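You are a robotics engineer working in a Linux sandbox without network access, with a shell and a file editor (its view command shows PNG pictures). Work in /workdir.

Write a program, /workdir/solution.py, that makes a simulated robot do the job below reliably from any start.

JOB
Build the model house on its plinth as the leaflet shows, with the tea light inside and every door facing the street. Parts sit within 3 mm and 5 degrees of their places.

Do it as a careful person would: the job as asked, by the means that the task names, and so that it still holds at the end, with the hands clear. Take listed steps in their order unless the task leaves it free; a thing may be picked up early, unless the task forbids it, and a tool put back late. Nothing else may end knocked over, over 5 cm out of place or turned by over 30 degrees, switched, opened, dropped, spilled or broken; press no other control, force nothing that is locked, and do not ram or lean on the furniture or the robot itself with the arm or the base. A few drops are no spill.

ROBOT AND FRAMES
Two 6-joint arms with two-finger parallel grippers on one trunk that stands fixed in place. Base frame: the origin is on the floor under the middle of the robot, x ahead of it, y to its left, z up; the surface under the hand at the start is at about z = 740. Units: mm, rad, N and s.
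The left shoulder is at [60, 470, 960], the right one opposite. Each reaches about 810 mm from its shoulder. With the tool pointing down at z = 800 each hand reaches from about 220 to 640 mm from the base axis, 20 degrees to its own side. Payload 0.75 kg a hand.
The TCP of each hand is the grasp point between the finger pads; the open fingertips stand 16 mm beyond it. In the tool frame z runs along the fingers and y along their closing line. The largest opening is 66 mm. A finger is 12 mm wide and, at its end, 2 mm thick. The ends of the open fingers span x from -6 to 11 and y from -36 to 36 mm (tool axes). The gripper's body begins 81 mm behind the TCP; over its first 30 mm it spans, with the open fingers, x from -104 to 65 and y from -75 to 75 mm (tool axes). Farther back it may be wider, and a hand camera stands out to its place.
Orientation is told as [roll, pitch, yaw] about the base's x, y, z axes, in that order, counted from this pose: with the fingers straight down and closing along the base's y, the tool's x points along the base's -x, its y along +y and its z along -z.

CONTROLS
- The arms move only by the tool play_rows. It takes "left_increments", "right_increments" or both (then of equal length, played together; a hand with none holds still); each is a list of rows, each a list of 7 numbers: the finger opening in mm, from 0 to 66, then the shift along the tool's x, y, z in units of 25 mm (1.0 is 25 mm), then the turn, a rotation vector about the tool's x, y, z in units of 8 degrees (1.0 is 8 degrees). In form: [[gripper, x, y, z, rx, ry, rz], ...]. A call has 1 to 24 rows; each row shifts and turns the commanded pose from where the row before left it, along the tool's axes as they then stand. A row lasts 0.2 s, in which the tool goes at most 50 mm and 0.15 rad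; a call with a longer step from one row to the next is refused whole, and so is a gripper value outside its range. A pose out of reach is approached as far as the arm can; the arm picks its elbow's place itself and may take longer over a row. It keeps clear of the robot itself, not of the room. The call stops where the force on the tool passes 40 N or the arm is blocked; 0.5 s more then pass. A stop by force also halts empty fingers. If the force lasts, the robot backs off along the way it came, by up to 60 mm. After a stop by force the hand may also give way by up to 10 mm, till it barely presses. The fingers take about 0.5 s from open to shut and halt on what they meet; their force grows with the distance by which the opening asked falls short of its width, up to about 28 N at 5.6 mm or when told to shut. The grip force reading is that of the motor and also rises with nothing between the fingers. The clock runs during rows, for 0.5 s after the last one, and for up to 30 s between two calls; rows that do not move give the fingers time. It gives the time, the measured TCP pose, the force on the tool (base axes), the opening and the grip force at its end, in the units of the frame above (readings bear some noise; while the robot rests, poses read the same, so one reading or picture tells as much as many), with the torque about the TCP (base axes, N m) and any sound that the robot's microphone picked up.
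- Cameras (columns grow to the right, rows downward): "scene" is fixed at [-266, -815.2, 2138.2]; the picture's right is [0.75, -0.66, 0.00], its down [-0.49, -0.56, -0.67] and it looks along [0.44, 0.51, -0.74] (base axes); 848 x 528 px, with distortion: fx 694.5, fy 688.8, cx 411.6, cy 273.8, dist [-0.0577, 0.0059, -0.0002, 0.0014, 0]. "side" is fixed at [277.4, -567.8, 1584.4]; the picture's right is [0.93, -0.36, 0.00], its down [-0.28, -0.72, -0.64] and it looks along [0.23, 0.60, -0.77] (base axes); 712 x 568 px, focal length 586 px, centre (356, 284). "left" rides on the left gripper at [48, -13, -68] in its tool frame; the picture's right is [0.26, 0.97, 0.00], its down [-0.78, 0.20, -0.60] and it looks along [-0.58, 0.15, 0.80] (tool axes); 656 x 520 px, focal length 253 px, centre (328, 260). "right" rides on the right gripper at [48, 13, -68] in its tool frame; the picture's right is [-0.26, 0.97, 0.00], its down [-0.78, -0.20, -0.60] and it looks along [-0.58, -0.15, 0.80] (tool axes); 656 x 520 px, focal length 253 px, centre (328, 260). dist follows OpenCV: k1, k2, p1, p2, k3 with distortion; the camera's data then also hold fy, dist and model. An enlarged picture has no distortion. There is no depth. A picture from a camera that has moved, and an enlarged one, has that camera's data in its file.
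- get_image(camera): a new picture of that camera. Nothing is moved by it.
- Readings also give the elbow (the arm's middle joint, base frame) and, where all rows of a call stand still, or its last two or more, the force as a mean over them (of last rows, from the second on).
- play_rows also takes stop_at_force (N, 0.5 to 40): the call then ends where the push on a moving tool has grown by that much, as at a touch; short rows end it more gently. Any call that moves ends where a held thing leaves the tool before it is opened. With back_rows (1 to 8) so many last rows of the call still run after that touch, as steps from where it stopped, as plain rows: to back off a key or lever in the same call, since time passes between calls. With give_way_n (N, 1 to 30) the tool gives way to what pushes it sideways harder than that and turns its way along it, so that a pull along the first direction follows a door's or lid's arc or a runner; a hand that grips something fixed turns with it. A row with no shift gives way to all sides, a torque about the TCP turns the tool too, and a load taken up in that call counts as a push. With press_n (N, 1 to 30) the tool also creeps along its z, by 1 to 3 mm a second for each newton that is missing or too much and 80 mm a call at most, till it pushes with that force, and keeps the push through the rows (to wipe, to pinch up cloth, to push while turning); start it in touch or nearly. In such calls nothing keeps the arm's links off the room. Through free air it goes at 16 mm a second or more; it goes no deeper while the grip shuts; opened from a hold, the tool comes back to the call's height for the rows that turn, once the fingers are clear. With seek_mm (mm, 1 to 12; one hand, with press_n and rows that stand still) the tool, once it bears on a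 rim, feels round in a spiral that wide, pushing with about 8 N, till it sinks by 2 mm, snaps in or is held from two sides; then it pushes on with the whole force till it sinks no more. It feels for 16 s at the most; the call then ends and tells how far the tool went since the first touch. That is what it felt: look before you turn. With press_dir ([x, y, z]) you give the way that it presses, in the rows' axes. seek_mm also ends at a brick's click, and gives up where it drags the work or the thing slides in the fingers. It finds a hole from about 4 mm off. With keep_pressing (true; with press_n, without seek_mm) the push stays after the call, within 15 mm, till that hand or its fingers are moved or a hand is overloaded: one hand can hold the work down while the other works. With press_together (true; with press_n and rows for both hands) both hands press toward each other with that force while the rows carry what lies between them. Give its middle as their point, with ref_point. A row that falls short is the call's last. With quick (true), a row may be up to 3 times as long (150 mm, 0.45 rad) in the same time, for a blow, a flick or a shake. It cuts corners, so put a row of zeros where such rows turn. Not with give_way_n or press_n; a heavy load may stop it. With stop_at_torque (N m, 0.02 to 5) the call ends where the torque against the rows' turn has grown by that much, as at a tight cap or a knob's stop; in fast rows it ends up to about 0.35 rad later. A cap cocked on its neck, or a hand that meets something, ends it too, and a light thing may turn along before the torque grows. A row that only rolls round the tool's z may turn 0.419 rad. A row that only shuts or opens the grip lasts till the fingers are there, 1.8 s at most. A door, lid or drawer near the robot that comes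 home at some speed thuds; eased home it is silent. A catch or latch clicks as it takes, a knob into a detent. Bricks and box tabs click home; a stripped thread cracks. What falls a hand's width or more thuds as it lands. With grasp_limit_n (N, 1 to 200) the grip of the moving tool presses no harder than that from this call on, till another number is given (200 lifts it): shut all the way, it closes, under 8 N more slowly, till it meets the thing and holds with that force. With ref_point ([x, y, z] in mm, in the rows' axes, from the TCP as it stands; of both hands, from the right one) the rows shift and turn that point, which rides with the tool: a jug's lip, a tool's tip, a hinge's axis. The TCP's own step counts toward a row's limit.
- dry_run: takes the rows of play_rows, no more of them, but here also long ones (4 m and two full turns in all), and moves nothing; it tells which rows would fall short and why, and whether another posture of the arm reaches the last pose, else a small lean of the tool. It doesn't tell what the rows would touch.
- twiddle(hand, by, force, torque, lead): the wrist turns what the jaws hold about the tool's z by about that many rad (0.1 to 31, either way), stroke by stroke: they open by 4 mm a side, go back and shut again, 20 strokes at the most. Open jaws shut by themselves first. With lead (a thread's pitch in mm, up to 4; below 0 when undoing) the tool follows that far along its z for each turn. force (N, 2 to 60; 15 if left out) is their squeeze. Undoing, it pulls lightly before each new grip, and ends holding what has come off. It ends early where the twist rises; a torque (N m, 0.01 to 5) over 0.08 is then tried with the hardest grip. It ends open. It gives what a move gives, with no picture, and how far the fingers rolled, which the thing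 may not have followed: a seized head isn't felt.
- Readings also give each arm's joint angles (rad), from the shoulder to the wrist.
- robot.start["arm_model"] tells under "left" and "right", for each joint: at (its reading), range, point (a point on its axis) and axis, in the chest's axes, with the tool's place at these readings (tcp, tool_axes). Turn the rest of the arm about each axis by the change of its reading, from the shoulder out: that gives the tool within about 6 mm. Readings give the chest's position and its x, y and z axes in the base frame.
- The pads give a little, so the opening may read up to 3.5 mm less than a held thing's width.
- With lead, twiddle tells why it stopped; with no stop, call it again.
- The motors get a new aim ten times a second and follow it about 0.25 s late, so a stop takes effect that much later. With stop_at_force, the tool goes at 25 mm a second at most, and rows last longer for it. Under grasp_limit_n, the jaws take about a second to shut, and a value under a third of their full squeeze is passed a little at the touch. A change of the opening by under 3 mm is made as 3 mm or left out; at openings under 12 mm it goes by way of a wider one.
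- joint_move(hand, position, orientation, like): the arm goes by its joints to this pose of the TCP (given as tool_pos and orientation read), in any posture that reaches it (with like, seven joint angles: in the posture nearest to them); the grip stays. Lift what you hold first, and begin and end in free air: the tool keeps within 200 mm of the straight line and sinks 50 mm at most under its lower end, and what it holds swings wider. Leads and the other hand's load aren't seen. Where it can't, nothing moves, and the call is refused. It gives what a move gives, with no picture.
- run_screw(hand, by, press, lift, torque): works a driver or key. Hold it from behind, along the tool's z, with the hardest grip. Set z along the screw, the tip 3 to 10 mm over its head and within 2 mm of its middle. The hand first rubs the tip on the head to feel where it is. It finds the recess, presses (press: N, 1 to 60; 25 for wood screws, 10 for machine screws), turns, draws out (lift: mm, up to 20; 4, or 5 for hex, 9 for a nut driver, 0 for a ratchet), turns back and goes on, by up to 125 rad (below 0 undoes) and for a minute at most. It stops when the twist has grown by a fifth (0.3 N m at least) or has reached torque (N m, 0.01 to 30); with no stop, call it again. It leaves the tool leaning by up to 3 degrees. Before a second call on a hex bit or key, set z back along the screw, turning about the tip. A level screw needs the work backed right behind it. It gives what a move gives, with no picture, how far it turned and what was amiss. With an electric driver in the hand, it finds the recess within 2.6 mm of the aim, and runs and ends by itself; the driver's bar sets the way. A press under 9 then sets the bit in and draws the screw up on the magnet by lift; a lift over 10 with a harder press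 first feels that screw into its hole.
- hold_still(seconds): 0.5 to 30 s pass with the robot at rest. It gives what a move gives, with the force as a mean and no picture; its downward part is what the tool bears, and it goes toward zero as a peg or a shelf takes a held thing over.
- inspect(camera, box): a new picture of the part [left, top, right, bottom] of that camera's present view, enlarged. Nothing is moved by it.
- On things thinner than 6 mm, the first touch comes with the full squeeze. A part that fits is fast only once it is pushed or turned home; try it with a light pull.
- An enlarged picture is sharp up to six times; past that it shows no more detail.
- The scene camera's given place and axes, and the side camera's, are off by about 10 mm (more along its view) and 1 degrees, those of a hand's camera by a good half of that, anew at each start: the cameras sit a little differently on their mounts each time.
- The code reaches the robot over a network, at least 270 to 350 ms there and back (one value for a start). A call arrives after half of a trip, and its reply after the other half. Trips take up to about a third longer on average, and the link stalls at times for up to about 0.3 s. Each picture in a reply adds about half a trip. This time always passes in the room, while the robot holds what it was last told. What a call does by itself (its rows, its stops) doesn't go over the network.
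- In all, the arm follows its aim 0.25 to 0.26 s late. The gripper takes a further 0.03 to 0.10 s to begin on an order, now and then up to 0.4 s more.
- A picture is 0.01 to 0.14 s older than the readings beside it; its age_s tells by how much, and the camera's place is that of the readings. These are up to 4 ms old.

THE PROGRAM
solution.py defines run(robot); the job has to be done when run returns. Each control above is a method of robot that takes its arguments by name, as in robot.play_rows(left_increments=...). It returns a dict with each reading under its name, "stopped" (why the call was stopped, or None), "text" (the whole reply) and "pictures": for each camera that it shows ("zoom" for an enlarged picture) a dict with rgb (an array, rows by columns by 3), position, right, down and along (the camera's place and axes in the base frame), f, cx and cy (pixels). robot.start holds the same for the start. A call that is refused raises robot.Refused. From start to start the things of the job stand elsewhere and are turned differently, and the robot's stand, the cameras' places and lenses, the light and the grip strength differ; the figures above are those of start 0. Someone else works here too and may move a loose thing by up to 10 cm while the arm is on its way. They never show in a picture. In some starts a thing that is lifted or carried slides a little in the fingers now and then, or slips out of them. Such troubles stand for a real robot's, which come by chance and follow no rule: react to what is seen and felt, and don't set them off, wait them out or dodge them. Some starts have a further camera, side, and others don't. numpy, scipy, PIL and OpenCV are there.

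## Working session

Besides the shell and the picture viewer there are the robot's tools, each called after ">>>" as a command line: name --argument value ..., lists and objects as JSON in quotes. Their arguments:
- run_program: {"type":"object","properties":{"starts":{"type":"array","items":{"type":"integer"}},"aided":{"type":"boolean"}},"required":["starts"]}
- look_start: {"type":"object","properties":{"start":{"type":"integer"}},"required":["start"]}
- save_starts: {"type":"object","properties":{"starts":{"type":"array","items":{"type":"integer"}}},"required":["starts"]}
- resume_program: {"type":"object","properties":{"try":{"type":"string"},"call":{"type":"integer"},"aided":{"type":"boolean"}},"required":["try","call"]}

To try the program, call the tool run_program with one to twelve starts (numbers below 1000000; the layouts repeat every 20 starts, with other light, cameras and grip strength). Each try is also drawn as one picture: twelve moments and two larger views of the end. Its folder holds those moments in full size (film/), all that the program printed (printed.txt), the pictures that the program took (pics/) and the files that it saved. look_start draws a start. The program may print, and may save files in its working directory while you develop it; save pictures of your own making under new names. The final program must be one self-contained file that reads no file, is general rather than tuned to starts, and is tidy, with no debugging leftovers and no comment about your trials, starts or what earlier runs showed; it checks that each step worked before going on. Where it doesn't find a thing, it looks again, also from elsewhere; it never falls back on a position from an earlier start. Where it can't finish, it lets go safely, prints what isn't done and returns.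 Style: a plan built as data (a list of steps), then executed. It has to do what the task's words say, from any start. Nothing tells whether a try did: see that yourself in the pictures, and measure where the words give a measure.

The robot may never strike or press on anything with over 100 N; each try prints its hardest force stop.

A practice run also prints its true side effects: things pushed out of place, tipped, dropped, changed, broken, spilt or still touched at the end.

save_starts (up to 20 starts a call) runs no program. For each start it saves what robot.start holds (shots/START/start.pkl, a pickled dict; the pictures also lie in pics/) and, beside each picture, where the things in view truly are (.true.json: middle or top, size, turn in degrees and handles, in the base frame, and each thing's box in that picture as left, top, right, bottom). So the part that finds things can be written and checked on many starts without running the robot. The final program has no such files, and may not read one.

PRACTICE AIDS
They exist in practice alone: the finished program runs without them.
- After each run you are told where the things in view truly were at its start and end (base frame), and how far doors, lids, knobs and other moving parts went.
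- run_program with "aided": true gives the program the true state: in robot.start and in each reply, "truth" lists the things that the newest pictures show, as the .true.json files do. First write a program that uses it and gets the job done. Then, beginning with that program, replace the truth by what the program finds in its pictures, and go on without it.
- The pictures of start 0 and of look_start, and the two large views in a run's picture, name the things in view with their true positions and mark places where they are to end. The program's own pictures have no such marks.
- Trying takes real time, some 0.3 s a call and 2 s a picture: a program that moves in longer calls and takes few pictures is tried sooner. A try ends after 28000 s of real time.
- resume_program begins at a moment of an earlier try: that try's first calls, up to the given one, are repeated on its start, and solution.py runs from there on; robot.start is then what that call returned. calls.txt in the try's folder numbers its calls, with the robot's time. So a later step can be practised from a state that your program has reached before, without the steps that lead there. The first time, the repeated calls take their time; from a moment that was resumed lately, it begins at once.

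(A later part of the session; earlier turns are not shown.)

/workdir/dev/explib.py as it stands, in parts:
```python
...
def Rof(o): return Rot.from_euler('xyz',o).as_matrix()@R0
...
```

```bash
cd /workdir; cat > dev/kin.py <<'E'
import numpy as np
from scipy.spatial.transform import Rotation as Rot
def rz(a): c,s=np.cos(a),np.sin(a); return np.array([[c,-s,0],[s,c,0],[0,0,1.]])
def ry(a): c,s=np.cos(a),np.sin(a); return np.array([[c,0,s],[0,1.,0],[-s,0,c]])
def rx(a): c,s=np.cos(a),np.sin(a); return np.array([[1.,0,0],[0,c,-s],[0,s,c]])
SH={'left':np.array([60,470,960.]),'right':np.array([60,-470,960.])}
L1=np.hypot(300,60); A1=np.arctan2(60,300); L2=300.; L3=199.75
def fk(h,q):
    R1=rz(q[0]); w=SH[h]+R1@(ry(q[1])@[60,0,300]+ry(q[1]+q[2])@[0,0,L2])
    R=R1@ry(q[1]+q[2])@rz(q[3])@ry(q[4])@rz(q[5])
    return w+R[:,2]*L3,R
def ik(h,p,R):
    w=p-R[:,2]*L3-SH[h]; q1=np.arctan2(w[1],w[0]); r=np.hypot(w[0],w[1]); d=np.hypot(r,w[2])
    if d>L1+L2: return None
    e=np.arccos((d*d-L1*L1-L2*L2)/(2*L1*L2)); q2=np.arctan2(r,w[2])-np.arctan2(L2*np.sin(e),L1+L2*np.cos(e))-A1; q3=e+A1
    M=(rz(q1)@ry(q2+q3)).T@R
    return np.array([q1,q2,q3,np.arctan2(M[1,2],M[0,2]),np.arccos(M[2,2]),np.arctan2(M[2,1],-M[2,0])])
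def qread(h,d):
    q=np.array(d[h+'_joint angles'])[[0,1,3,4,5,6]]
    return q*([-1,1,1,-1,1,-1] if h=='left' else 1)
E
cat > dev/a1.py <<'E'
import sys; sys.path.insert(0,'dev')
from kin import *; from explib import Rof
import pickle
np.set_printoptions(precision=1,suppress=True,linewidth=200)
for s in range(0,20,4):
    d=pickle.load(open(f'shots/{s}/start.pkl','rb'))
    for h in ['left','right']:
        m=d['arm_model'][h]; q=np.array(m['at'])[[0,1,3,4,5,6]]*([-1,1,1,-1,1,-1] if h=='left' else 1)
        p,R=fk(h,q); print(s,h,m['point'][1],(p-[0,0,960]-m['tcp']).round(2),np.abs(R.T-m['tool_axes']).max().round(4), p-d[h+'_tool_pos'], 1000*(ik(h,np.array(d[h+'_tool_pos']),Rof(d[h+'_orientation']))-q))
L=pickle.load(open('runs/003_start0/log.pkl','rb'))
q0=None
for l in L[:-2]:
    d=l['d'];h=l['h']
    qc=ik(h,l['cp'],l['cR']); qm=ik(h,np.array(d[h+'_tool_pos']),Rof(d[h+'_orientation']))
    if q0 is None:q0=qc
    print(l['tag'],'c',1000*(qc-q0),'m',1000*(qm-q0),'e',1000*(qm-qc))
E
python3 dev/a1.py
```

```text
0 left [60.0, 470.0, 0.0] [ 0.3 -0.3 -0.1] 0.0008 [ 0.2 -0.1 -0.1] [-0.1 -1.5  1.7 -0.1 -1.  -0.8]
0 right [60.0, -470.0, 0.0] [ 0.1  0.3 -0.2] 0.0009 [0.2 0.3 0.1] [ 0.4 -2.1  3.6 -0.8 -2.5  1.9]
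4 left [60.0, 470.0, 0.0] [ 0.2 -0.3 -0.1] 0.0009 [ 0.1 -0.1 -0.2] [ 0.1 -1.5  1.3 -0.2 -1.1 -0.1]
4 right [60.0, -470.0, 0.0] [ 0.1  0.3 -0.1] 0.001 [ 0.1  0.3 -0.1] [ 0.1 -1.2  1.4 -0.8 -0.2  1.4]
8 left [60.0, 470.0, 0.0] [ 0.2 -0.3 -0. ] 0.0009 [ 0.3 -0.3 -0. ] [-0.  -2.9  3.6  0.1 -2.9 -0.5]
8 right [60.0, -470.0, 0.0] [ 0.2  0.4 -0.1] 0.0007 [ 0.5  0.2 -0.1] [ 1.4 -2.   2.6 -1.3 -1.1  1.6]
12 left [60.0, 470.0, 0.0] [ 0.2 -0.3 -0.1] 0.0008 [ 0.1 -0.3  0. ] [ 0.2 -2.3  3.3  0.1 -2.6 -0. ]
12 right [60.0, -470.0, 0.0] [ 0.2  0.3 -0.2] 0.0008 [ 0.2  0.4 -0.1] [ 0.5 -1.8  2.4 -1.6 -1.1  2.3]
16 left [60.0, 470.0, 0.0] [ 0.2 -0.3 -0.2] 0.001 [ 0.1 -0.3 -0.3] [ 0.2 -2.   1.9  0.2 -1.2 -0.9]
16 right [60.0, -470.0, 0.0] [ 0.2  0.3 -0.1] 0.0009 [0.1 0.2 0.1] [-0.2 -0.9  1.5  0.  -0.7  2. ]
 c [0. 0. 0. 0. 0. 0.] m [-4.5 -3.9 -8.9  5.2  4.4  3.6] e [-4.5 -3.9 -8.9  5.2  4.4  3.6]
 c [0. 0. 0. 0. 0. 0.] m [-4.5 -3.5 -7.5  5.2  2.6  1.5] e [-4.5 -3.5 -7.5  5.2  2.6  1.5]
 c [0. 0. 0. 0. 0. 0.] m [-4.2 -3.5 -6.9  5.2  2.   1.8] e [-4.2 -3.5 -6.9  5.2  2.   1.8]
x+1 c [-1.2  2.9 -4.7  0.   1.8 -1.2] m [-4.2 -3.4 -6.6  5.2  1.7  1.8] e [-3.  -6.4 -1.9  5.2 -0.1  3. ]
x+1 c [-2.4  5.8 -9.4  0.   3.6 -2.4] m [-4.2 -1.6 -6.9  6.4  1.7 -0.4] e [-1.8 -7.5  2.6  6.4 -1.9  2. ]
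x+1 c [ -3.6   8.8 -14.2   0.    5.4  -3.6] m [-4.2  2.1 -6.8  5.6  2.1 -0.3] e [-0.6 -6.6  7.3  5.6 -3.3  3.3]
x+1 c [ -4.8  11.7 -18.9   0.    7.2  -4.8] m [ -4.8   5.  -10.8   6.8   4.8  -3.1] e [-0.1 -6.7  8.1  6.8 -2.4  1.7]
x+1 c [ -5.9  14.7 -23.7   0.    9.   -5.9] m [ -4.6   7.  -14.    6.8   6.1  -2.9] e [ 1.3 -7.7  9.7  6.8 -3.   3.1]
x+1 c [ -7.1  17.6 -28.5   0.   10.9  -7.1] m [ -5.    9.8 -19.3   6.8   8.5  -3.3] e [ 2.1 -7.8  9.3  6.8 -2.4  3.9]
x-1 c [ -5.9  14.7 -23.7   0.    9.   -5.9] m [ -5.1   9.3 -18.5   6.8   8.2  -3.3] e [ 0.9 -5.3  5.3  6.8 -0.9  2.6]
x-1 c [ -4.8  11.7 -18.9   0.    7.2  -4.8] m [ -5.5  10.2 -20.1   7.    7.6  -3.7] e [-0.7 -1.6 -1.2  7.   0.4  1. ]
x-1 c [ -3.6   8.8 -14.2   0.    5.4  -3.6] m [ -4.3   9.9 -19.1   5.9   5.2  -2.4] e [-0.7  1.2 -4.9  5.9 -0.2  1.2]
x-1 c [-2.4  5.8 -9.4  0.   3.6 -2.4] m [ -4.9  11.  -20.4   7.    7.1  -3.2] e [ -2.5   5.1 -11.    7.    3.5  -0.8]
x-1 c [-1.2  2.9 -4.7  0.   1.8 -1.2] m [ -5.3   9.6 -14.1   7.    2.2  -3.6] e [-4.1  6.7 -9.4  7.   0.4 -2.4]
x-1 c [0. 0. 0. 0. 0. 0.] m [-4.5 10.6 -7.   4.9  1.5 -2.5] e [-4.5 10.6 -7.   4.9  1.5 -2.5]
y+2 c [ 3.5  4.  -6.5  0.   2.5  3.5] m [-4.5 10.6 -7.   4.9  1.5 -2.5] e [-8.   6.6 -0.4  4.9 -1.  -5.9]
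y+2 c [  6.9   8.1 -13.1   0.    5.    6.9] m [-2.   8.8 -4.3  6.3  1.  -3.2] e [ -8.9   0.6   8.9   6.3  -4.  -10.1]
y+2 c [ 10.3  12.2 -19.8   0.    7.5  10.3] m [ 2.   7.9 -4.6  6.3  2.1  0.8] e [-8.3 -4.3 15.1  6.3 -5.4 -9.5]
y+2 c [ 13.7  16.4 -26.5   0.   10.1  13.7] m [  6.7  10.2 -11.6   7.4   4.9   5.3] e [-7.  -6.2 14.9  7.4 -5.2 -8.4]
y+2 c [ 17.1  20.6 -33.3   0.   12.7  17.1] m [  9.6  11.1 -23.6   6.5  13.    8.4] e [-7.6 -9.5  9.7  6.5  0.2 -8.7]
y-2 c [ 13.7  16.4 -26.5   0.   10.1  13.7] m [  9.8  12.3 -25.6   6.5  13.7   8.7] e [-3.9 -4.1  0.9  6.5  3.6 -5. ]
y-2 c [ 10.3  12.2 -19.8   0.    7.5  10.3] m [  9.7  11.5 -23.3   7.    9.4   8.5] e [-0.6 -0.8 -3.5  7.   1.9 -1.8]
y-2 c [  6.9   8.1 -13.1   0.    5.    6.9] m [ 10.   11.8 -19.1   5.9   6.8   8.9] e [ 3.1  3.7 -6.   5.9  1.8  2. ]
y-2 c [ 3.5  4.  -6.5  0.   2.5  3.5] m [  7.2  11.2 -15.1   5.9   3.4   8. ] e [ 3.7  7.2 -8.5  5.9  0.9  4.6]
y-2 c [0. 0. 0. 0. 0. 0.] m [ 1.7 10.8 -8.2  7.4  0.9  4.3] e [ 1.7 10.8 -8.2  7.4  0.9  4.3]
z-2 c [ 0.   1.4  4.5  0.  -5.9  0. ] m [ 0.5 10.6 -1.9  7.4 -5.3  3. ] e [ 0.5  9.2 -6.4  7.4  0.6  3. ]
z-2 c [  0.    2.9   9.    0.  -11.9   0. ] m [  1.3   9.4   5.9   6.3 -13.5   3. ] e [ 1.3  6.5 -3.1  6.3 -1.7  3. ]
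z-2 c [  0.    4.3  13.4   0.  -17.8   0. ] m [  0.7   9.8   6.3   7.4 -16.3   2.2] e [ 0.7  5.4 -7.1  7.4  1.5  2.2]
z-2 c [  0.    5.9  17.8   0.  -23.6  -0. ] m [  1.1   9.7  10.1   7.  -22.2   3.6] e [ 1.1  3.9 -7.6  7.   1.4  3.6]
z-2 c [  0.    7.4  22.1   0.  -29.5   0. ] m [  1.3   9.8  14.9   5.9 -28.7   4. ] e [ 1.3  2.3 -7.2  5.9  0.8  4. ]
z+2 c [  0.    5.9  17.8   0.  -23.6  -0. ] m [  0.6  10.8  13.6   7.1 -26.7   3.1] e [ 0.6  4.9 -4.2  7.1 -3.1  3.1]
z+2 c [  0.    4.3  13.4   0.  -17.8   0. ] m [  0.5  10.1  13.9   6.6 -20.    2.1] e [ 0.5  5.8  0.5  6.6 -2.3  2.1]
z+2 c [  0.    2.9   9.    0.  -11.9   0. ] m [  1.2   9.3  15.7   5.9 -16.8   3.9] e [ 1.2  6.4  6.7  5.9 -4.9  3.9]
z+2 c [ 0.   1.4  4.5  0.  -5.9  0. ] m [ 0.8  9.3 14.3  6.8 -8.8  2.3] e [ 0.8  7.9  9.7  6.8 -2.8  2.3]
z+2 c [0. 0. 0. 0. 0. 0.] m [-0.2  8.8 10.4  8.  -2.7  1.1] e [-0.2  8.8 10.4  8.  -2.7  1.1]
```

View /workdir/runs/003_start0/pics/048_right.png

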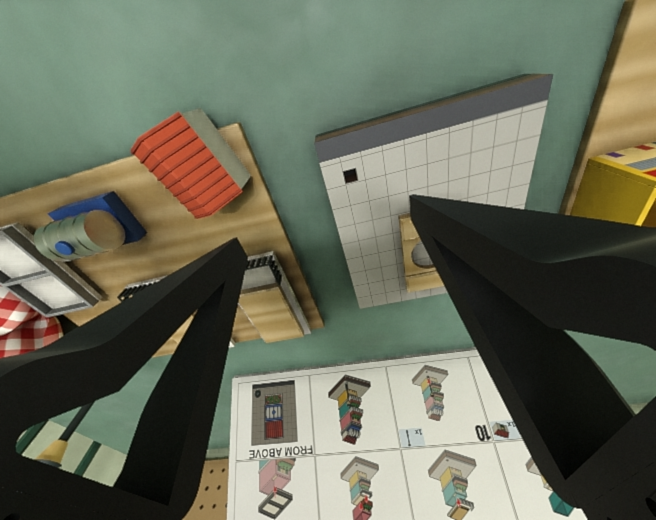

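```bash
cd /workdir; cat > dev/explib.py <<'E'
import pickle, json
R0=np.diag([-1.,1,-1])
def Rof(o): return Rot.from_euler('xyz',o).as_matrix()@R0
def Rd(r,p,y): return Rof(np.radians([r,p,y]))
QLO=np.array([-3.0,-1.78,0.33,-3.0,-1.8,-3.0]); QHI=np.array([3.0,1.2,3.05,3.0,2.15,3.0])
def camtool(h):
    s=1 if h=='right' else -1
    along=np.array([-0.58,-0.15*s,0.80]); right=np.array([-0.26*s,0.97,0]); along/=np.linalg.norm(along)
    right-=along*(right@along); right/=np.linalg.norm(right)
    return np.array([48,13*s,-68.]),np.column_stack([right,np.cross(along,right),along])
LOG=[]
class Arm:
    def __init__(s,robot,hand):
        s.r=robot; s.h=hand; s.read(robot.start); s.cp=s.p.copy(); s.cR=s.R.copy(); s.g=66; s.qc=ik(hand,s.p,s.R)
    def read(s,d):
        s.p=np.array(d[s.h+'_tool_pos']); s.R=Rof(d[s.h+'_orientation']); s.d=d; s.q=ik(s.h,s.p,s.R)
    def play(s,poses,still=0,tag='',**kw):
        rows=[]
        for p,R in poses:
            rows.append([s.g,*(s.cR.T@(p-s.cp)/25),*(Rot.from_matrix(s.cR.T@R).as_rotvec()/np.radians(8))]); s.cp,s.cR=p,R
        rows+=[[s.g,0,0,0,0,0,0]]*still
        for i in range(0,len(rows),24):
            d=s.r.play_rows(**{s.h+'_increments':[[float(v) for v in r] for r in rows[i:i+24]]},**kw)
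        s.read(d); s.qc=ik(s.h,s.cp,s.cR)
        print(s.h,tag,s.cp.round(1),'e',(1000*(s.q-s.qc)).round(1),(s.p-s.cp).round(1),d['stopped'] or '','REACH' if 'out of reach' in d['text'] else '')
        LOG.append(dict(h=s.h,cp=s.cp,cR=s.cR,qc=s.qc,q=s.q,tag=tag,d={k:v for k,v in d.items() if k!='pictures'}))
        return d
    def jpath(s,q0,q1,step=35):
        n=1
        while True:
            P=[fk(s.h,q0+(q1-q0)*i/n) for i in range(n+1)]
            if all(np.linalg.norm(a[0]-b[0])<step and Rot.from_matrix(a[1].T@b[1]).magnitude()<0.13 for a,b in zip(P,P[1:])): return P[1:]
            n+=1
    def goq(s,*qs,**kw):
        P=[];q0=s.qc
        for q in qs: P+=s.jpath(q0,q); q0=q
        return s.play(P,**kw)
    def go(s,p,R=None,step=35,**kw):
        p=np.array(p,float); R=s.cR if R is None else R
        rv=Rot.from_matrix(s.cR.T@R).as_rotvec()
        n=int(max(1,np.ceil(np.linalg.norm(p-s.cp)/step),np.ceil(np.linalg.norm(rv)/0.13)))
        return s.play([(s.cp+(p-s.cp)*i/n,s.cR@Rot.from_rotvec(rv*i/n).as_matrix()) for i in range(1,n+1)],**kw)
    def shot(s,T=None,size=None,tag=''):
        if T is None: d=s.r.get_image(camera=s.h); pic=d['pictures'][s.h]
        else:
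            c,C=camtool(s.h); v=(s.R@C).T@(np.array(T)-s.p-s.R@c); u=np.array([328,260])+253.4*v[:2]/v[2]
            w=min(656,size*253.4/v[2]); hh=w*520/656
            l=int(np.clip(u[0]-w/2,0,656-w)); t=int(np.clip(u[1]-hh/2,0,520-hh))
            d=s.r.inspect(camera=s.h,box=[l,t,l+int(w),t+int(hh)]); pic=d['pictures']['zoom']
        PICS.append(dict(h=s.h,tag=tag,pic=pic,q=s.q,qc=s.qc,p=s.p,R=s.R,opening=s.d[s.h+'_opening'],n=len(LOG)))
        return pic
PICS=[]
GP=np.array([[x,y,z] for x in(-104,65) for y in(-75,75) for z in(-81,-130)]+[[0,36,16],[0,-36,16],[60,0,-55]],float)
def viewq(h,T,az,el,dist,zmin=815,avoid=()):
    """camera looks at T from azimuth az (0: from the robot's side), elevation el"""
    c,C=camtool(h); best=None
    a=rz(np.radians(az))@np.array([np.cos(np.radians(el)),0,-np.sin(np.radians(el))])
    for up in (0,10,20,30):
      for roll in range(-180,180,15):
        r=rz(np.radians(az))@np.array([0,1.,0]); Rc=np.column_stack([r,np.cross(a,r),a])@rz(np.radians(roll))@rx(np.radians(-up))
        R=Rc@C.T; p=np.array(T)-a*dist-R@c; q=ik(h,p,R)
        if q is None or (q<QLO).any() or (q>QHI).any() or abs(q[3])>1.4 or q[4]<0.3: continue
        G=p+GP@R.T
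        if G[:,2].min()<zmin or G[:,0].max()>730: continue
        if any(np.linalg.norm(G[:,:2]-v[:2],axis=1)[G[:,2]<v[2]].min(initial=999)<v[3] for v in avoid): continue
        cost=abs(roll-(15 if h=='left' else -15))+up*2
        if best is None or cost<best[0]: best=(cost,q)
    return None if best is None else best[1]
def save():
    pickle.dump((LOG,PICS),open('log.pkl','wb'))
E
cat > dev/e2.py <<'E'
def run(robot):
    A={h:Arm(robot,h) for h in('left','right')}
    home={h:ik(h,np.array([330,s*330,1000.]),Rd(0,0,0)) for h,s in(('left',1),('right',-1))}
    for h in A: A[h].goq(home[h])
    jobs=[('right','plinth',[555,-22,770],200,230),('right','floor',[601,-172,755],150,200),('right','roof',[513,-350,758],130,200),('right','hut',[467,-161,770],110,190),
          ('right','tank',[488,-262,770],110,190),('right','lamp',[623,-347,810],190,220),
          ('left','plinth',[555,-22,770],200,230),('left','shop',[574,116,771],140,200),('left','teal',[603,218,771],140,200),('left','pink',[654,324,771],140,200),
          ('left','trough',[494,228,763],100,180),('left','tea',[468,336,766],100,180)]
    last=None
    for h,name,T,size,dist in jobs:
        a=A[h]
        if last and last!=h: A[last].goq(home[last])
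        last=h; s=1 if h=='right' else -1
        for az,el in ((0,85),(-5*s,40),(45*s,30),(90*s,40),(-50*s,55)):
            q=viewq(h,T,az,el,dist,avoid=[np.array([623,-347,900,110])])
            if q is None: print('no view',name,az,el); continue
            lift=lambda q: q+np.array([0,-0.25,0,0,0,0])
            a.goq(lift(a.qc),lift(q),q,still=2,tag=name)
            a.shot(T,size,tag=f'{name}_{az}_{el}')
    save()
E
cat dev/kin.py dev/explib.py dev/e2.py > solution.py
```

```text
(no output)
```

>>> run_program --starts '[0]'

```text
start 0: the program ran to its end; ended at 377 s after 136 calls; force stops 0; side effects: none; picture: runs/004_start0/film.png
truly, at the start (base frame, mm): tea light middle [468.0, 336.0, 766.0], turned 155.0 degrees; shop storey middle [574.0, 116.0, 771.0], turned -90.0 degrees; teal storey middle [603.0, 218.0, 771.0], turned -90.0 degrees; pink storey middle [654.0, 324.0, 771.0], turned -67.0 degrees; flower trough middle [494.0, 228.0, 763.0], turned -146.0 degrees; flower trough middle [530.0, 332.0, 763.0], turned -127.0 degrees; balcony floor middle [601.0, -172.0, 760.0], turned -90.0 degrees; balcony floor middle [601.0, -262.0, 760.0], turned -90.0 degrees; roof terrace middle [513.0, -350.0, 758.0], turned -90.0 degrees; stair hut middle [467.0, -161.0, 770.0], turned 15.0 degrees; water tank middle [488.0, -262.0, 769.0], turned -90.0 degrees; street lamp middle [623.0, -347.0, 811.0], turned -90.0 degrees; storey board middle [558.0, 218.0, 744.0], turned -90.0 degrees; street plinth middle [548.0, -22.0, 757.0], turned -90.0 degrees; balcony board middle [558.0, -262.0, 752.0], turned -90.0 degrees; orange t-shirt middle [559.0, 506.0, 772.0], its own corners (two of the hem, then the upper outer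 ends) [[563.0, 427.0, 741.0], [555.0, 499.0, 741.0], [657.0, 555.0, 741.0], [482.0, 451.0, 741.0]], the middle of its top edge [581.0, 590.0, 745.0], 20% lying open
truly, at the end (base frame, mm): tea light middle [468.0, 336.0, 766.0], turned 155.0 degrees; shop storey middle [574.0, 116.0, 771.0], turned -90.0 degrees; teal storey middle [603.0, 218.0, 771.0], turned -90.0 degrees; pink storey middle [654.0, 324.0, 771.0], turned -67.0 degrees; flower trough middle [494.0, 228.0, 763.0], turned -146.0 degrees; flower trough middle [530.0, 332.0, 763.0], turned -127.0 degrees; balcony floor middle [601.0, -172.0, 760.0], turned -90.0 degrees; balcony floor middle [601.0, -262.0, 760.0], turned -90.0 degrees; roof terrace middle [513.0, -350.0, 758.0], turned -90.0 degrees; stair hut middle [467.0, -161.0, 770.0], turned 15.0 degrees; water tank middle [488.0, -262.0, 769.0], turned -90.0 degrees; street lamp middle [623.0, -347.0, 811.0], turned -90.0 degrees; storey board middle [558.0, 218.0, 744.0], turned -90.0 degrees; orange t-shirt middle [559.0, 506.0, 772.0], its own corners (two of the hem, then the upper outer ends) [[563.0, 427.0, 741.0], [555.0, 499.0, 741.0], [657.0, 555.0, 741.0], [482.0, 451.0, 741.0]], the middle of its top edge [581.0, 590.0, 745.0], 20% lying open; street plinth middle [548.0, -22.0, 757.0], turned -90.0 degrees; balcony board middle [558.0, -262.0, 752.0], turned -90.0 degrees
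4 -1.5  3.1]  
right  [ 330. -330. 1000.] e [-17.3  11.1 -13.9  11.    1.9  -9.7] [ 4.8 -1.1  0.7]  
left plinth [542.  -23.1 915.2] e [  3.8  12.7 -24.   13.2  18.9  -6.3] [ 2.9  2.6 -1.6]  
left plinth [443.1 -31.5 862.9] e [ 2.1 -7.2 -7.6  7.5  7.7 -5. ] [2.7 1.  7. ]  
left plinth [466.   68.1 842.2] e [-4.2 -5.7 -7.3  9.6  7.9 -6.5] [ 0.6 -2.   5.5]  
left plinth [555.8  90.2 863.1] e [ -0.8   0.2 -20.    4.7  13.8  -6.2] [ 1.7 -1.   6.1]  
no view plinth 50 55
left shop [563.1 115.2 886.3] e [ -3.6   3.  -11.9   3.6   3.2  -4. ] [ 0.3 -2.   1.6]  
left shop [485.1 109.  844.8] e [ 1.4 -7.2 -1.5  1.4  3.6 -2.9] [1.1 0.5 4.5]  
left shop [507.7 183.1 841.3] e [-6.  -6.  -6.4 -8.   3.8  4.4] [ 0.  -4.6  5.2]  
left shop [574.8 205.2 844.8] e [-5.7 -7.8  0.9 -0.8  3.8 -8.8] [-1.7 -3.1  4.1]  
left shop [530.5  64.7 865.2] e [ -0.2  11.2 -42.4   4.   28.3  -0.7] [ 1.4 -0.3  6.2]  
left teal [592.1 217.2 886.3] e [ -0.9 -11.6   4.2  -1.4  -2.1  -7.2] [ 0.1 -0.7  5.5]  
left teal [514.1 211.  844.8] e [ 1.  -8.6 -6.1 -0.8  6.4 -6.6] [ 1.6 -0.4  6.2]  
left teal [536.7 285.1 841.3] e [ -5.1 -11.7   1.2 -15.7   0.4   6.7] [ 0.1 -3.8  6.2]  
left teal [603.8 307.2 844.8] e [-4.  -9.   7.8 -2.5  2.1 -5.7] [-2.4 -2.3  2.6]  
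left teal [559.4 166.9 865.3] e [  1.7  16.7 -48.   -1.3  28.7   1.5] [ 2.3 -0.5  4.6]  
left pink [644.7 324.8 886.4] e [ -3.9  10.8 -37.2  -6.8  10.7  12.6] [ 0.8 -4.3  3.6]  
left pink [565.1 317.  844.8] e [ -4.1 -13.9  -2.6  -5.2   2.5   3.6] [ 0.7 -3.4  7.8]  
left pink [585.  388.7 841. ] e [-1.4 -7.1 -5.4 -6.2 11.   1.7] [ 1.1 -2.5  5.3]  
left pink [655. 413. 845.] e [ -4.2  -3.9   3.4 -12.8   9.2   3.2] [-2.3 -4.8  1.4]  
left pink [610.5 272.7 865.2] e [  2.3   7.3 -31.   -4.   22.7   2.9] [ 2.6 -0.4  5.2]  
left trough [484.9 228.8 858.3] e [  1.2  12.4 -41.9  -2.8  17.3  -8. ] [ 3.3 -1.4  4. ]  
left trough [428.8 222.9 835.8] e [  1.7 -10.8 -14.6  -5.3  11.2   4.5] [ 4.1 -2.2  8.3]  
no view trough -45 30
left trough [494.6 293.4 835.8] e [-3.6 -6.  -1.9 -4.9  8.4 -5.1] [-0.9 -2.7  3.6]  
left trough [457.7 186.  841. ] e [  3.8  -0.2 -15.9   2.   17.    0.4] [2.5 0.9 4.6]  
left tea [458.9 336.8 861.3] e [-3.8 -7.6 -6.6 -7.9  5.7 -4.1] [ 0.5 -3.5  5. ]  
left tea [402.8 330.9 838.8] e [ -2.1  -8.3 -10.7 -15.1   3.6   5.6] [ 3.  -3.5  5.3]  
no view tea -45 30
left tea [468.6 401.4 838.8] e [ -6.5 -14.3   5.4  -9.3   3.8  -4. ] [-1.  -4.2  5.2]  
left tea [431.7 294.  844. ] e [ 1.4 -8.1 -5.  -6.2  8.2  1.5] [ 0.7 -1.   4.7]
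```

```bash
cd /workdir; cat runs/004*/printed.txt | cut -c1-150 | head -70
```

```text
left  [ 330.  330. 1000.] e [ -5.   14.9 -16.2  -0.6   6.7  -6.9] [ 2.4 -3.1  0.2]  
right  [ 330. -330. 1000.] e [ -1.8  13.1 -11.3   9.7   1.2  -3.9] [ 2.3  2.7 -0.7]  
right plinth [541.7 -21.  915.2] e [ -4.6 -13.3   7.    3.   -1.4  -3.2] [ 1.5 -2.2  6.3]  
right plinth [443.1 -12.8 863. ] e [ -3.   -5.1 -18.6   2.    9.6  -2.6] [2.8 1.3 8.7]  
right plinth [ 466.  -112.1  842.2] e [  4.2 -14.3   2.7   1.3   5.6   4.3] [-1.6  1.4  6.4]  
right plinth [ 555.8 -134.2  863.1] e [ 2.9 -4.1  6.   4.1  1.5  1.6] [-2.6  1.3  0.4]  
right plinth [501.2  43.  888.8] e [ -2.    2.1 -15.6   2.1   4.7  -1.9] [1.9 0.7 4.2]  
right floor [ 592.  -172.3  870.4] e [  3.5 -14.3   6.2   7.3  -2.4   1. ] [-1.6  2.9  5.7]  
right floor [ 520.6 -162.   840.4] e [-2.5 -1.3 -7.4  7.4  5.8 -6.6] [1.1 0.2 2.4]  
no view floor 45 30
no view floor 90 40
right floor [ 557.5 -120.7  849.2] e [  0.2   4.4 -15.9   9.1  18.3  -6.9] [-1.4  1.4  2.1]  
right roof [ 516.5 -350.6  875.6] e [ -2.1   2.6 -17.6  12.4   8.8   2. ] [2.3 2.  3.5]  
right roof [ 432.6 -340.   843.4] e [ -5.8 -11.3 -10.7  20.2   1.3 -20.1] [3.8 1.4 6.3]  
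right roof [ 454.2 -419.8  841.5] e [ 0.9 -4.4 -3.2  5.7 16.4  3.5] [1.1 2.8 4.2]  
right roof [ 493.7 -429.4  850.9] e [ -1.2   1.4   4.9  14.5  10.2 -10.1] [-1.8  2.3  0.2]  
right roof [ 469.3 -299.2  852.4] e [-8.9 -5.7  2.6 10.5  8.  -5.8] [-1.  -2.5  2.1]  
right hut [ 456.8 -161.6  875.3] e [ -7.1  12.2 -43.9   6.7  16.8   9.7] [ 5.1 -0.2  4.9]  
right hut [ 385.6 -154.5  837.3] e [ -4.6 -10.4 -12.5   6.2   9.4  -8.5] [3.6 1.8 7.7]  
right hut [ 409.1 -224.7  834.8] e [ -5.1 -11.8  -5.  -10.9   7.6  16.6] [2.7 0.1 6. ]  
right hut [ 467.6 -242.6  837.3] e [ -8.   -6.8   3.2  13.5  11.7 -12.5] [-1.3 -2.   2.6]  
right hut [ 427.  -114.6  856.2] e [ -8.1 -14.3   4.9   1.7   2.  -10.1] [ 2.4 -2.9  6.1]  
right tank [ 478.2 -263.   875.3] e [-6.7 -4.2 -9.7  5.6  2.  -4.6] [ 2.8 -0.9  4. ]  
right tank [ 406.6 -255.5  837.3] e [-11.6 -13.   -3.8  19.2   7.2 -17.6] [ 2.3 -1.5  5.6]  
right tank [ 427.8 -323.   835.3] e [ -7.5  -9.6  -8.1  21.7  21.8 -18.8] [3.3 2.2 6.9]  
right tank [ 481.7 -336.1  848. ] e [ -4.   -3.5   7.5  16.7  10.  -11.9] [-3.   0.5  0.4]  
right tank [ 448.  -215.6  856.2] e [-8.3 -8.7  0.7  6.9 -1.7 -7.2] [ 2.2 -1.5  3.8]  
right lamp [ 612.  -347.8  945.3] e [ -2.4  16.9 -33.1  17.3  14.9  -7.5] [ 1.3  2.2 -1.6]  
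right lamp [ 519.1 -339.   897.1] e [ -6.1  -8.3  -6.1  14.6  -1.2 -13. ] [ 1.4 -0.   4.1]  
right lamp [ 539.7 -430.7  877. ] e [-3.7  1.1 -7.9 17.2  8.7 -7.6] [1.9 1.  2.9]  
right lamp [ 624.1 -451.2  897.1] e [ -3.5   5.4   1.   19.2  12.2 -10.1] [-1.8  1.5 -2.6]  
right lamp [ 571.9 -287.4  920.8] e [ -8.1  18.4 -45.7  12.6  31.4  -9.6] [ 1.4 -1.5  3.1]  
right  [ 330. -330. 1000.] e [-17.3  11.1 -13.9  11.    1.9  -9.7] [ 4.8 -1.1  0.7]  
left plinth [542.  -23.1 915.2] e [  3.8  12.7 -24.   13.2  18.9  -6.3] [ 2.9  2.6 -1.6]  
left plinth [443.1 -31.5 862.9] e [ 2.1 -7.2 -7.6  7.5  7.7 -5. ] [2.7 1.  7. ]  
left plinth [466.   68.1 842.2] e [-4.2 -5.7 -7.3  9.6  7.9 -6.5] [ 0.6 -2.   5.5]  
left plinth [555.8  90.2 863.1] e [ -0.8   0.2 -20.    4.7  13.8  -6.2] [ 1.7 -1.   6.1]  
no view plinth 50 55
left shop [563.1 115.2 886.3] e [ -3.6   3.  -11.9   3.6   3.2  -4. ] [ 0.3 -2.   1.6]  
left shop [485.1 109.  844.8] e [ 1.4 -7.2 -1.5  1.4  3.6 -2.9] [1.1 0.5 4.5]  
left shop [507.7 183.1 841.3] e [-6.  -6.  -6.4 -8.   3.8  4.4] [ 0.  -4.6  5.2]  
left shop [574.8 205.2 844.8] e [-5.7 -7.8  0.9 -0.8  3.8 -8.8] [-1.7 -3.1  4.1]  
left shop [530.5  64.7 865.2] e [ -0.2  11.2 -42.4   4.   28.3  -0.7] [ 1.4 -0.3  6.2]  
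left teal [592.1 217.2 886.3] e [ -0.9 -11.6   4.2  -1.4  -2.1  -7.2] [ 0.1 -0.7  5.5]  
left teal [514.1 211.  844.8] e [ 1.  -8.6 -6.1 -0.8  6.4 -6.6] [ 1.6 -0.4  6.2]  
left teal [536.7 285.1 841.3] e [ -5.1 -11.7   1.2 -15.7   0.4   6.7] [ 0.1 -3.8  6.2]  
left teal [603.8 307.2 844.8] e [-4.  -9.   7.8 -2.5  2.1 -5.7] [-2.4 -2.3  2.6]  
left teal [559.4 166.9 865.3] e [  1.7  16.7 -48.   -1.3  28.7   1.5] [ 2.3 -0.5  4.6]  
left pink [644.7 324.8 886.4] e [ -3.9  10.8 -37.2  -6.8  10.7  12.6] [ 0.8 -4.3  3.6]  
left pink [565.1 317.  844.8] e [ -4.1 -13.9  -2.6  -5.2   2.5   3.6] [ 0.7 -3.4  7.8]  
left pink [585.  388.7 841. ] e [-1.4 -7.1 -5.4 -6.2 11.   1.7] [ 1.1 -2.5  5.3]  
left pink [655. 413. 845.] e [ -4.2  -3.9   3.4 -12.8   9.2   3.2] [-2.3 -4.8  1.4]  
left pink [610.5 272.7 865.2] e [  2.3   7.3 -31.   -4.   22.7   2.9] [ 2.6 -0.4  5.2]  
left trough [484.9 228.8 858.3] e [  1.2  12.4 -41.9  -2.8  17.3  -8. ] [ 3.3 -1.4  4. ]  
left trough [428.8 222.9 835.8] e [  1.7 -10.8 -14.6  -5.3  11.2   4.5] [ 4.1 -2.2  8.3]  
no view trough -45 30
left trough [494.6 293.4 835.8] e [-3.6 -6.  -1.9 -4.9  8.4 -5.1] [-0.9 -2.7  3.6]  
left trough [457.7 186.  841. ] e [  3.8  -0.2 -15.9   2.   17.    0.4] [2.5 0.9 4.6]  
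left tea [458.9 336.8 861.3] e [-3.8 -7.6 -6.6 -7.9  5.7 -4.1] [ 0.5 -3.5  5. ]  
left tea [402.8 330.9 838.8] e [ -2.1  -8.3 -10.7 -15.1   3.6   5.6] [ 3.  -3.5  5.3]  
no view tea -45 30
left tea [468.6 401.4 838.8] e [ -6.5 -14.3   5.4  -9.3   3.8  -4. ] [-1.  -4.2  5.2]  
left tea [431.7 294.  844. ] e [ 1.4 -8.1 -5.  -6.2  8.2  1.5] [ 0.7 -1.   4.7]  
```

```bash
cd /workdir; cat > dev/mont.py <<'E'
import numpy as np, cv2
def montage(ims,path,cols=3,scale=1.0,labels=None,rot=True):
    out=[]
    for i,im in enumerate(ims):
        im=np.ascontiguousarray(im[::-1,::-1] if rot else im)
        if scale!=1: im=cv2.resize(im,None,fx=scale,fy=scale,interpolation=cv2.INTER_AREA if scale<1 else cv2.INTER_CUBIC)
        else: im=im.copy()
        if labels: cv2.putText(im,str(labels[i]),(4,16),0,0.55,(255,255,0),1,cv2.LINE_AA)
        out.append(im)
    H=max(i.shape[0] for i in out); W=max(i.shape[1] for i in out)
    M=np.zeros((H*((len(out)+cols-1)//cols),W*cols,3),np.uint8)
    for i,im in enumerate(out): M[i//cols*H:i//cols*H+im.shape[0],i%cols*W:i%cols*W+im.shape[1]]=im
    cv2.imwrite(path,M[...,::-1])
E
python3 -c "
import sys; sys.path.insert(0,'dev')
from mont import *; import pickle
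L,P=pickle.load(open('runs/004_start0/log.pkl','rb'))
for i,p in enumerate(P): p['i']=i
def m(names,f):
    S=[p for p in P if p['tag'].split('_')[0] in names]
    montage([p['pic']['rgb'] for p in S],f,3,1,[str(p['i'])+p['h'][0]+' '+p['tag'] for p in S])
m(['plinth'],'pics/m1.png'); m(['floor','roof'],'pics/m2.png'); m(['hut','tank'],'pics/m3.png'); m(['shop','teal'],'pics/m4.png'); m(['trough','tea'],'pics/m5.png'); m(['lamp','pink'],'pics/m6.png')
"
```

```text
(no output)
```

View /workdir/pics/m1.png

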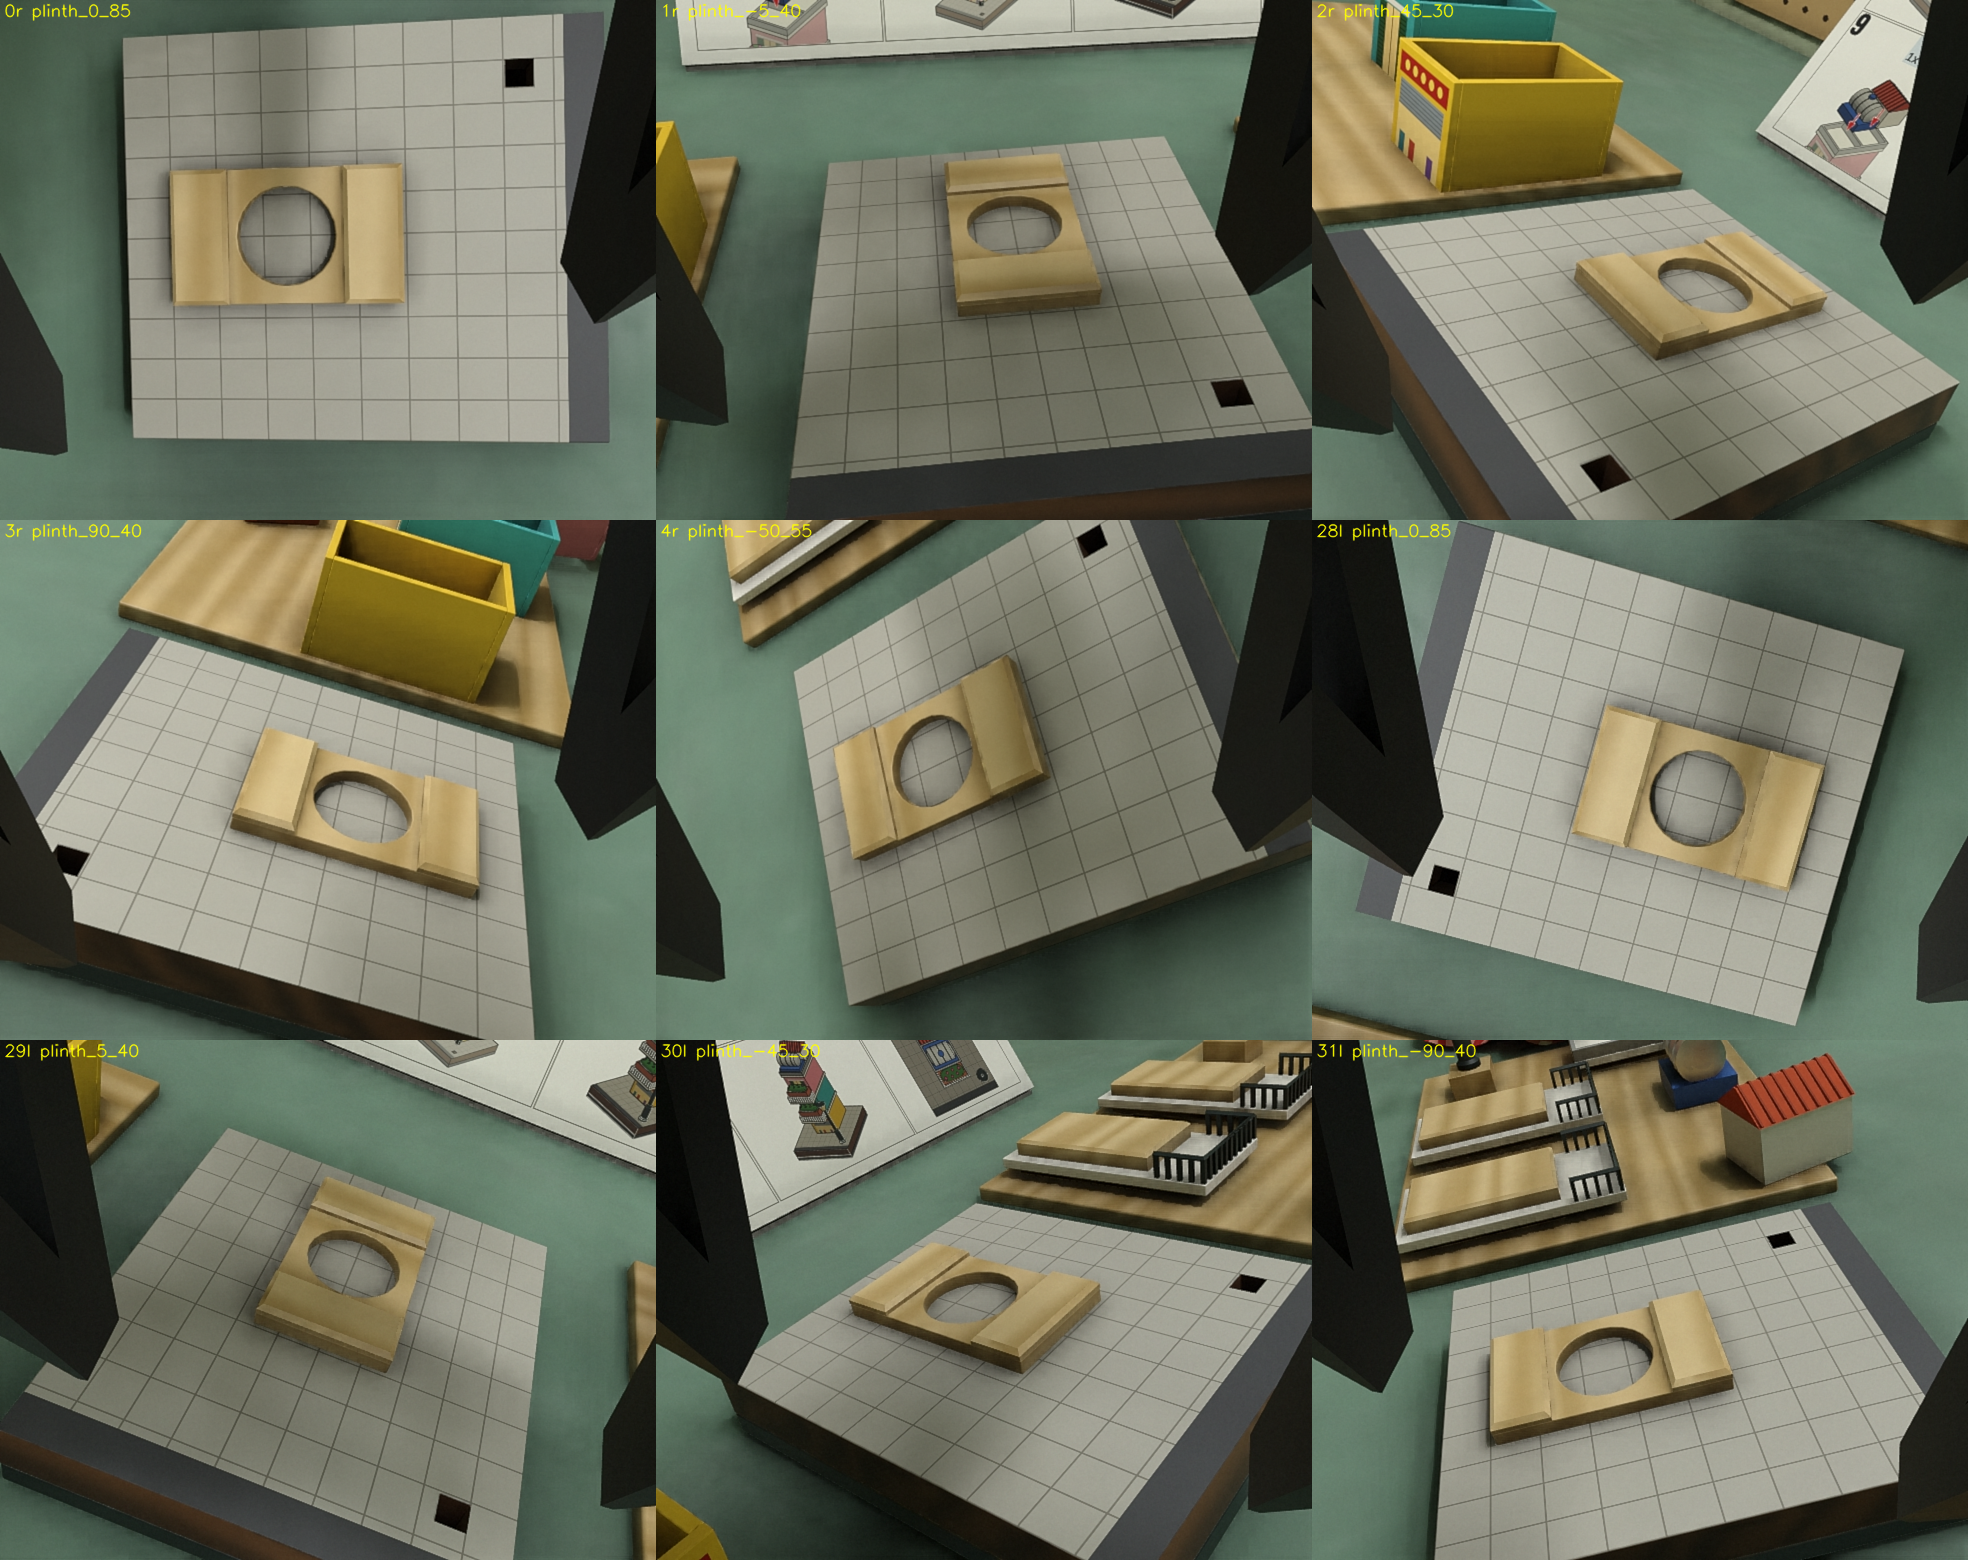

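View /workdir/pics/m2.png

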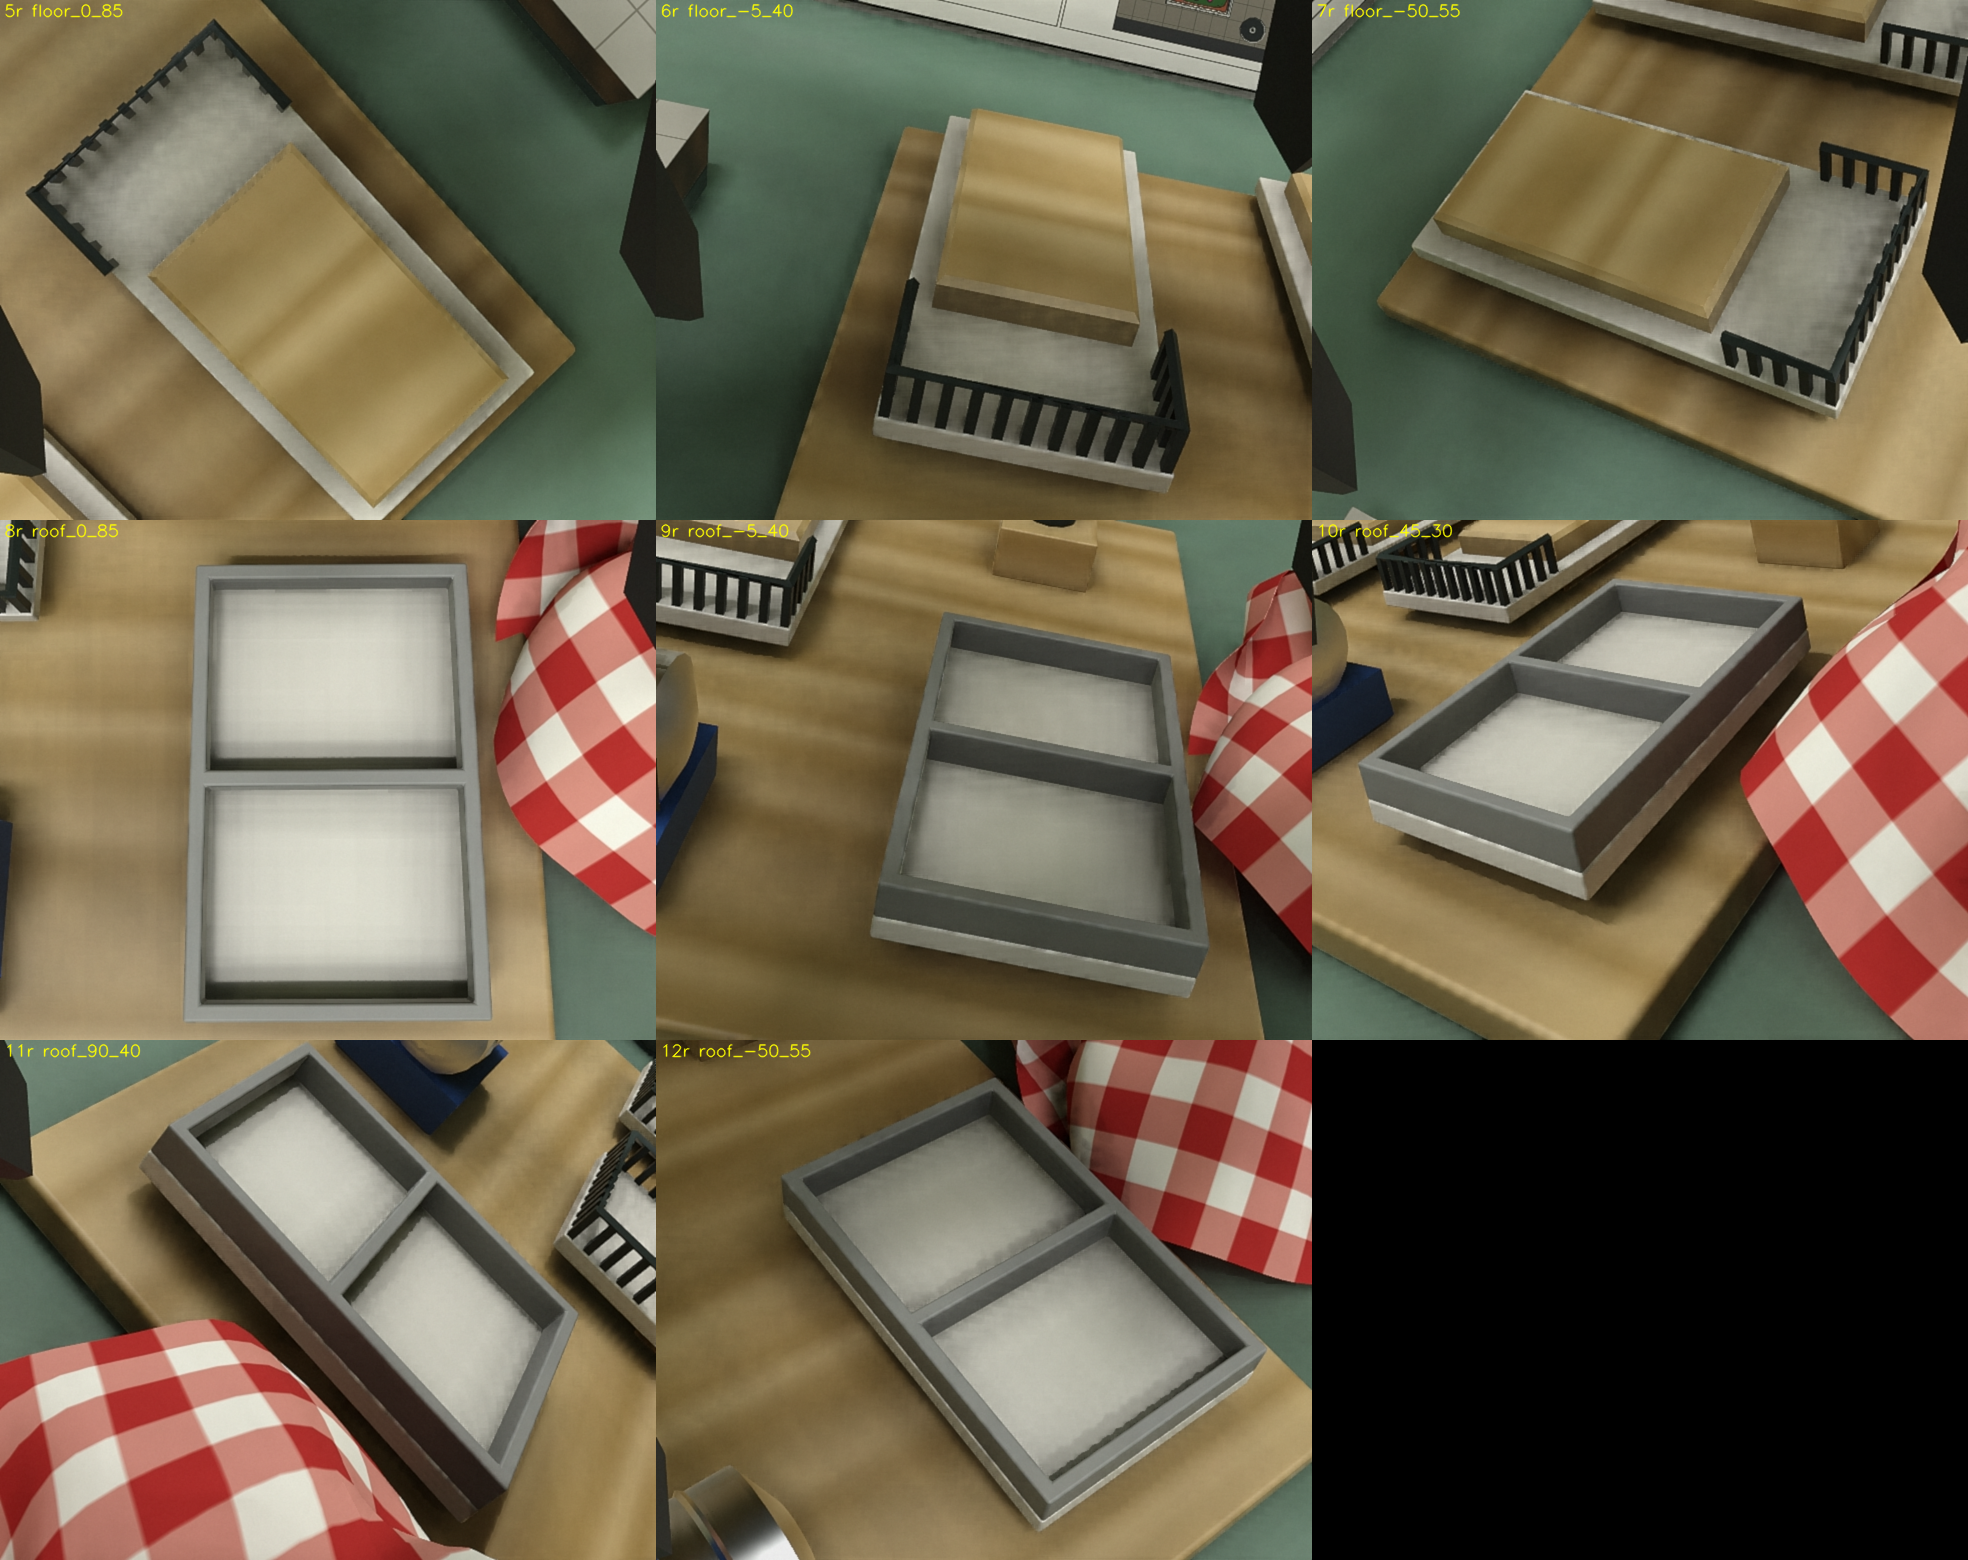

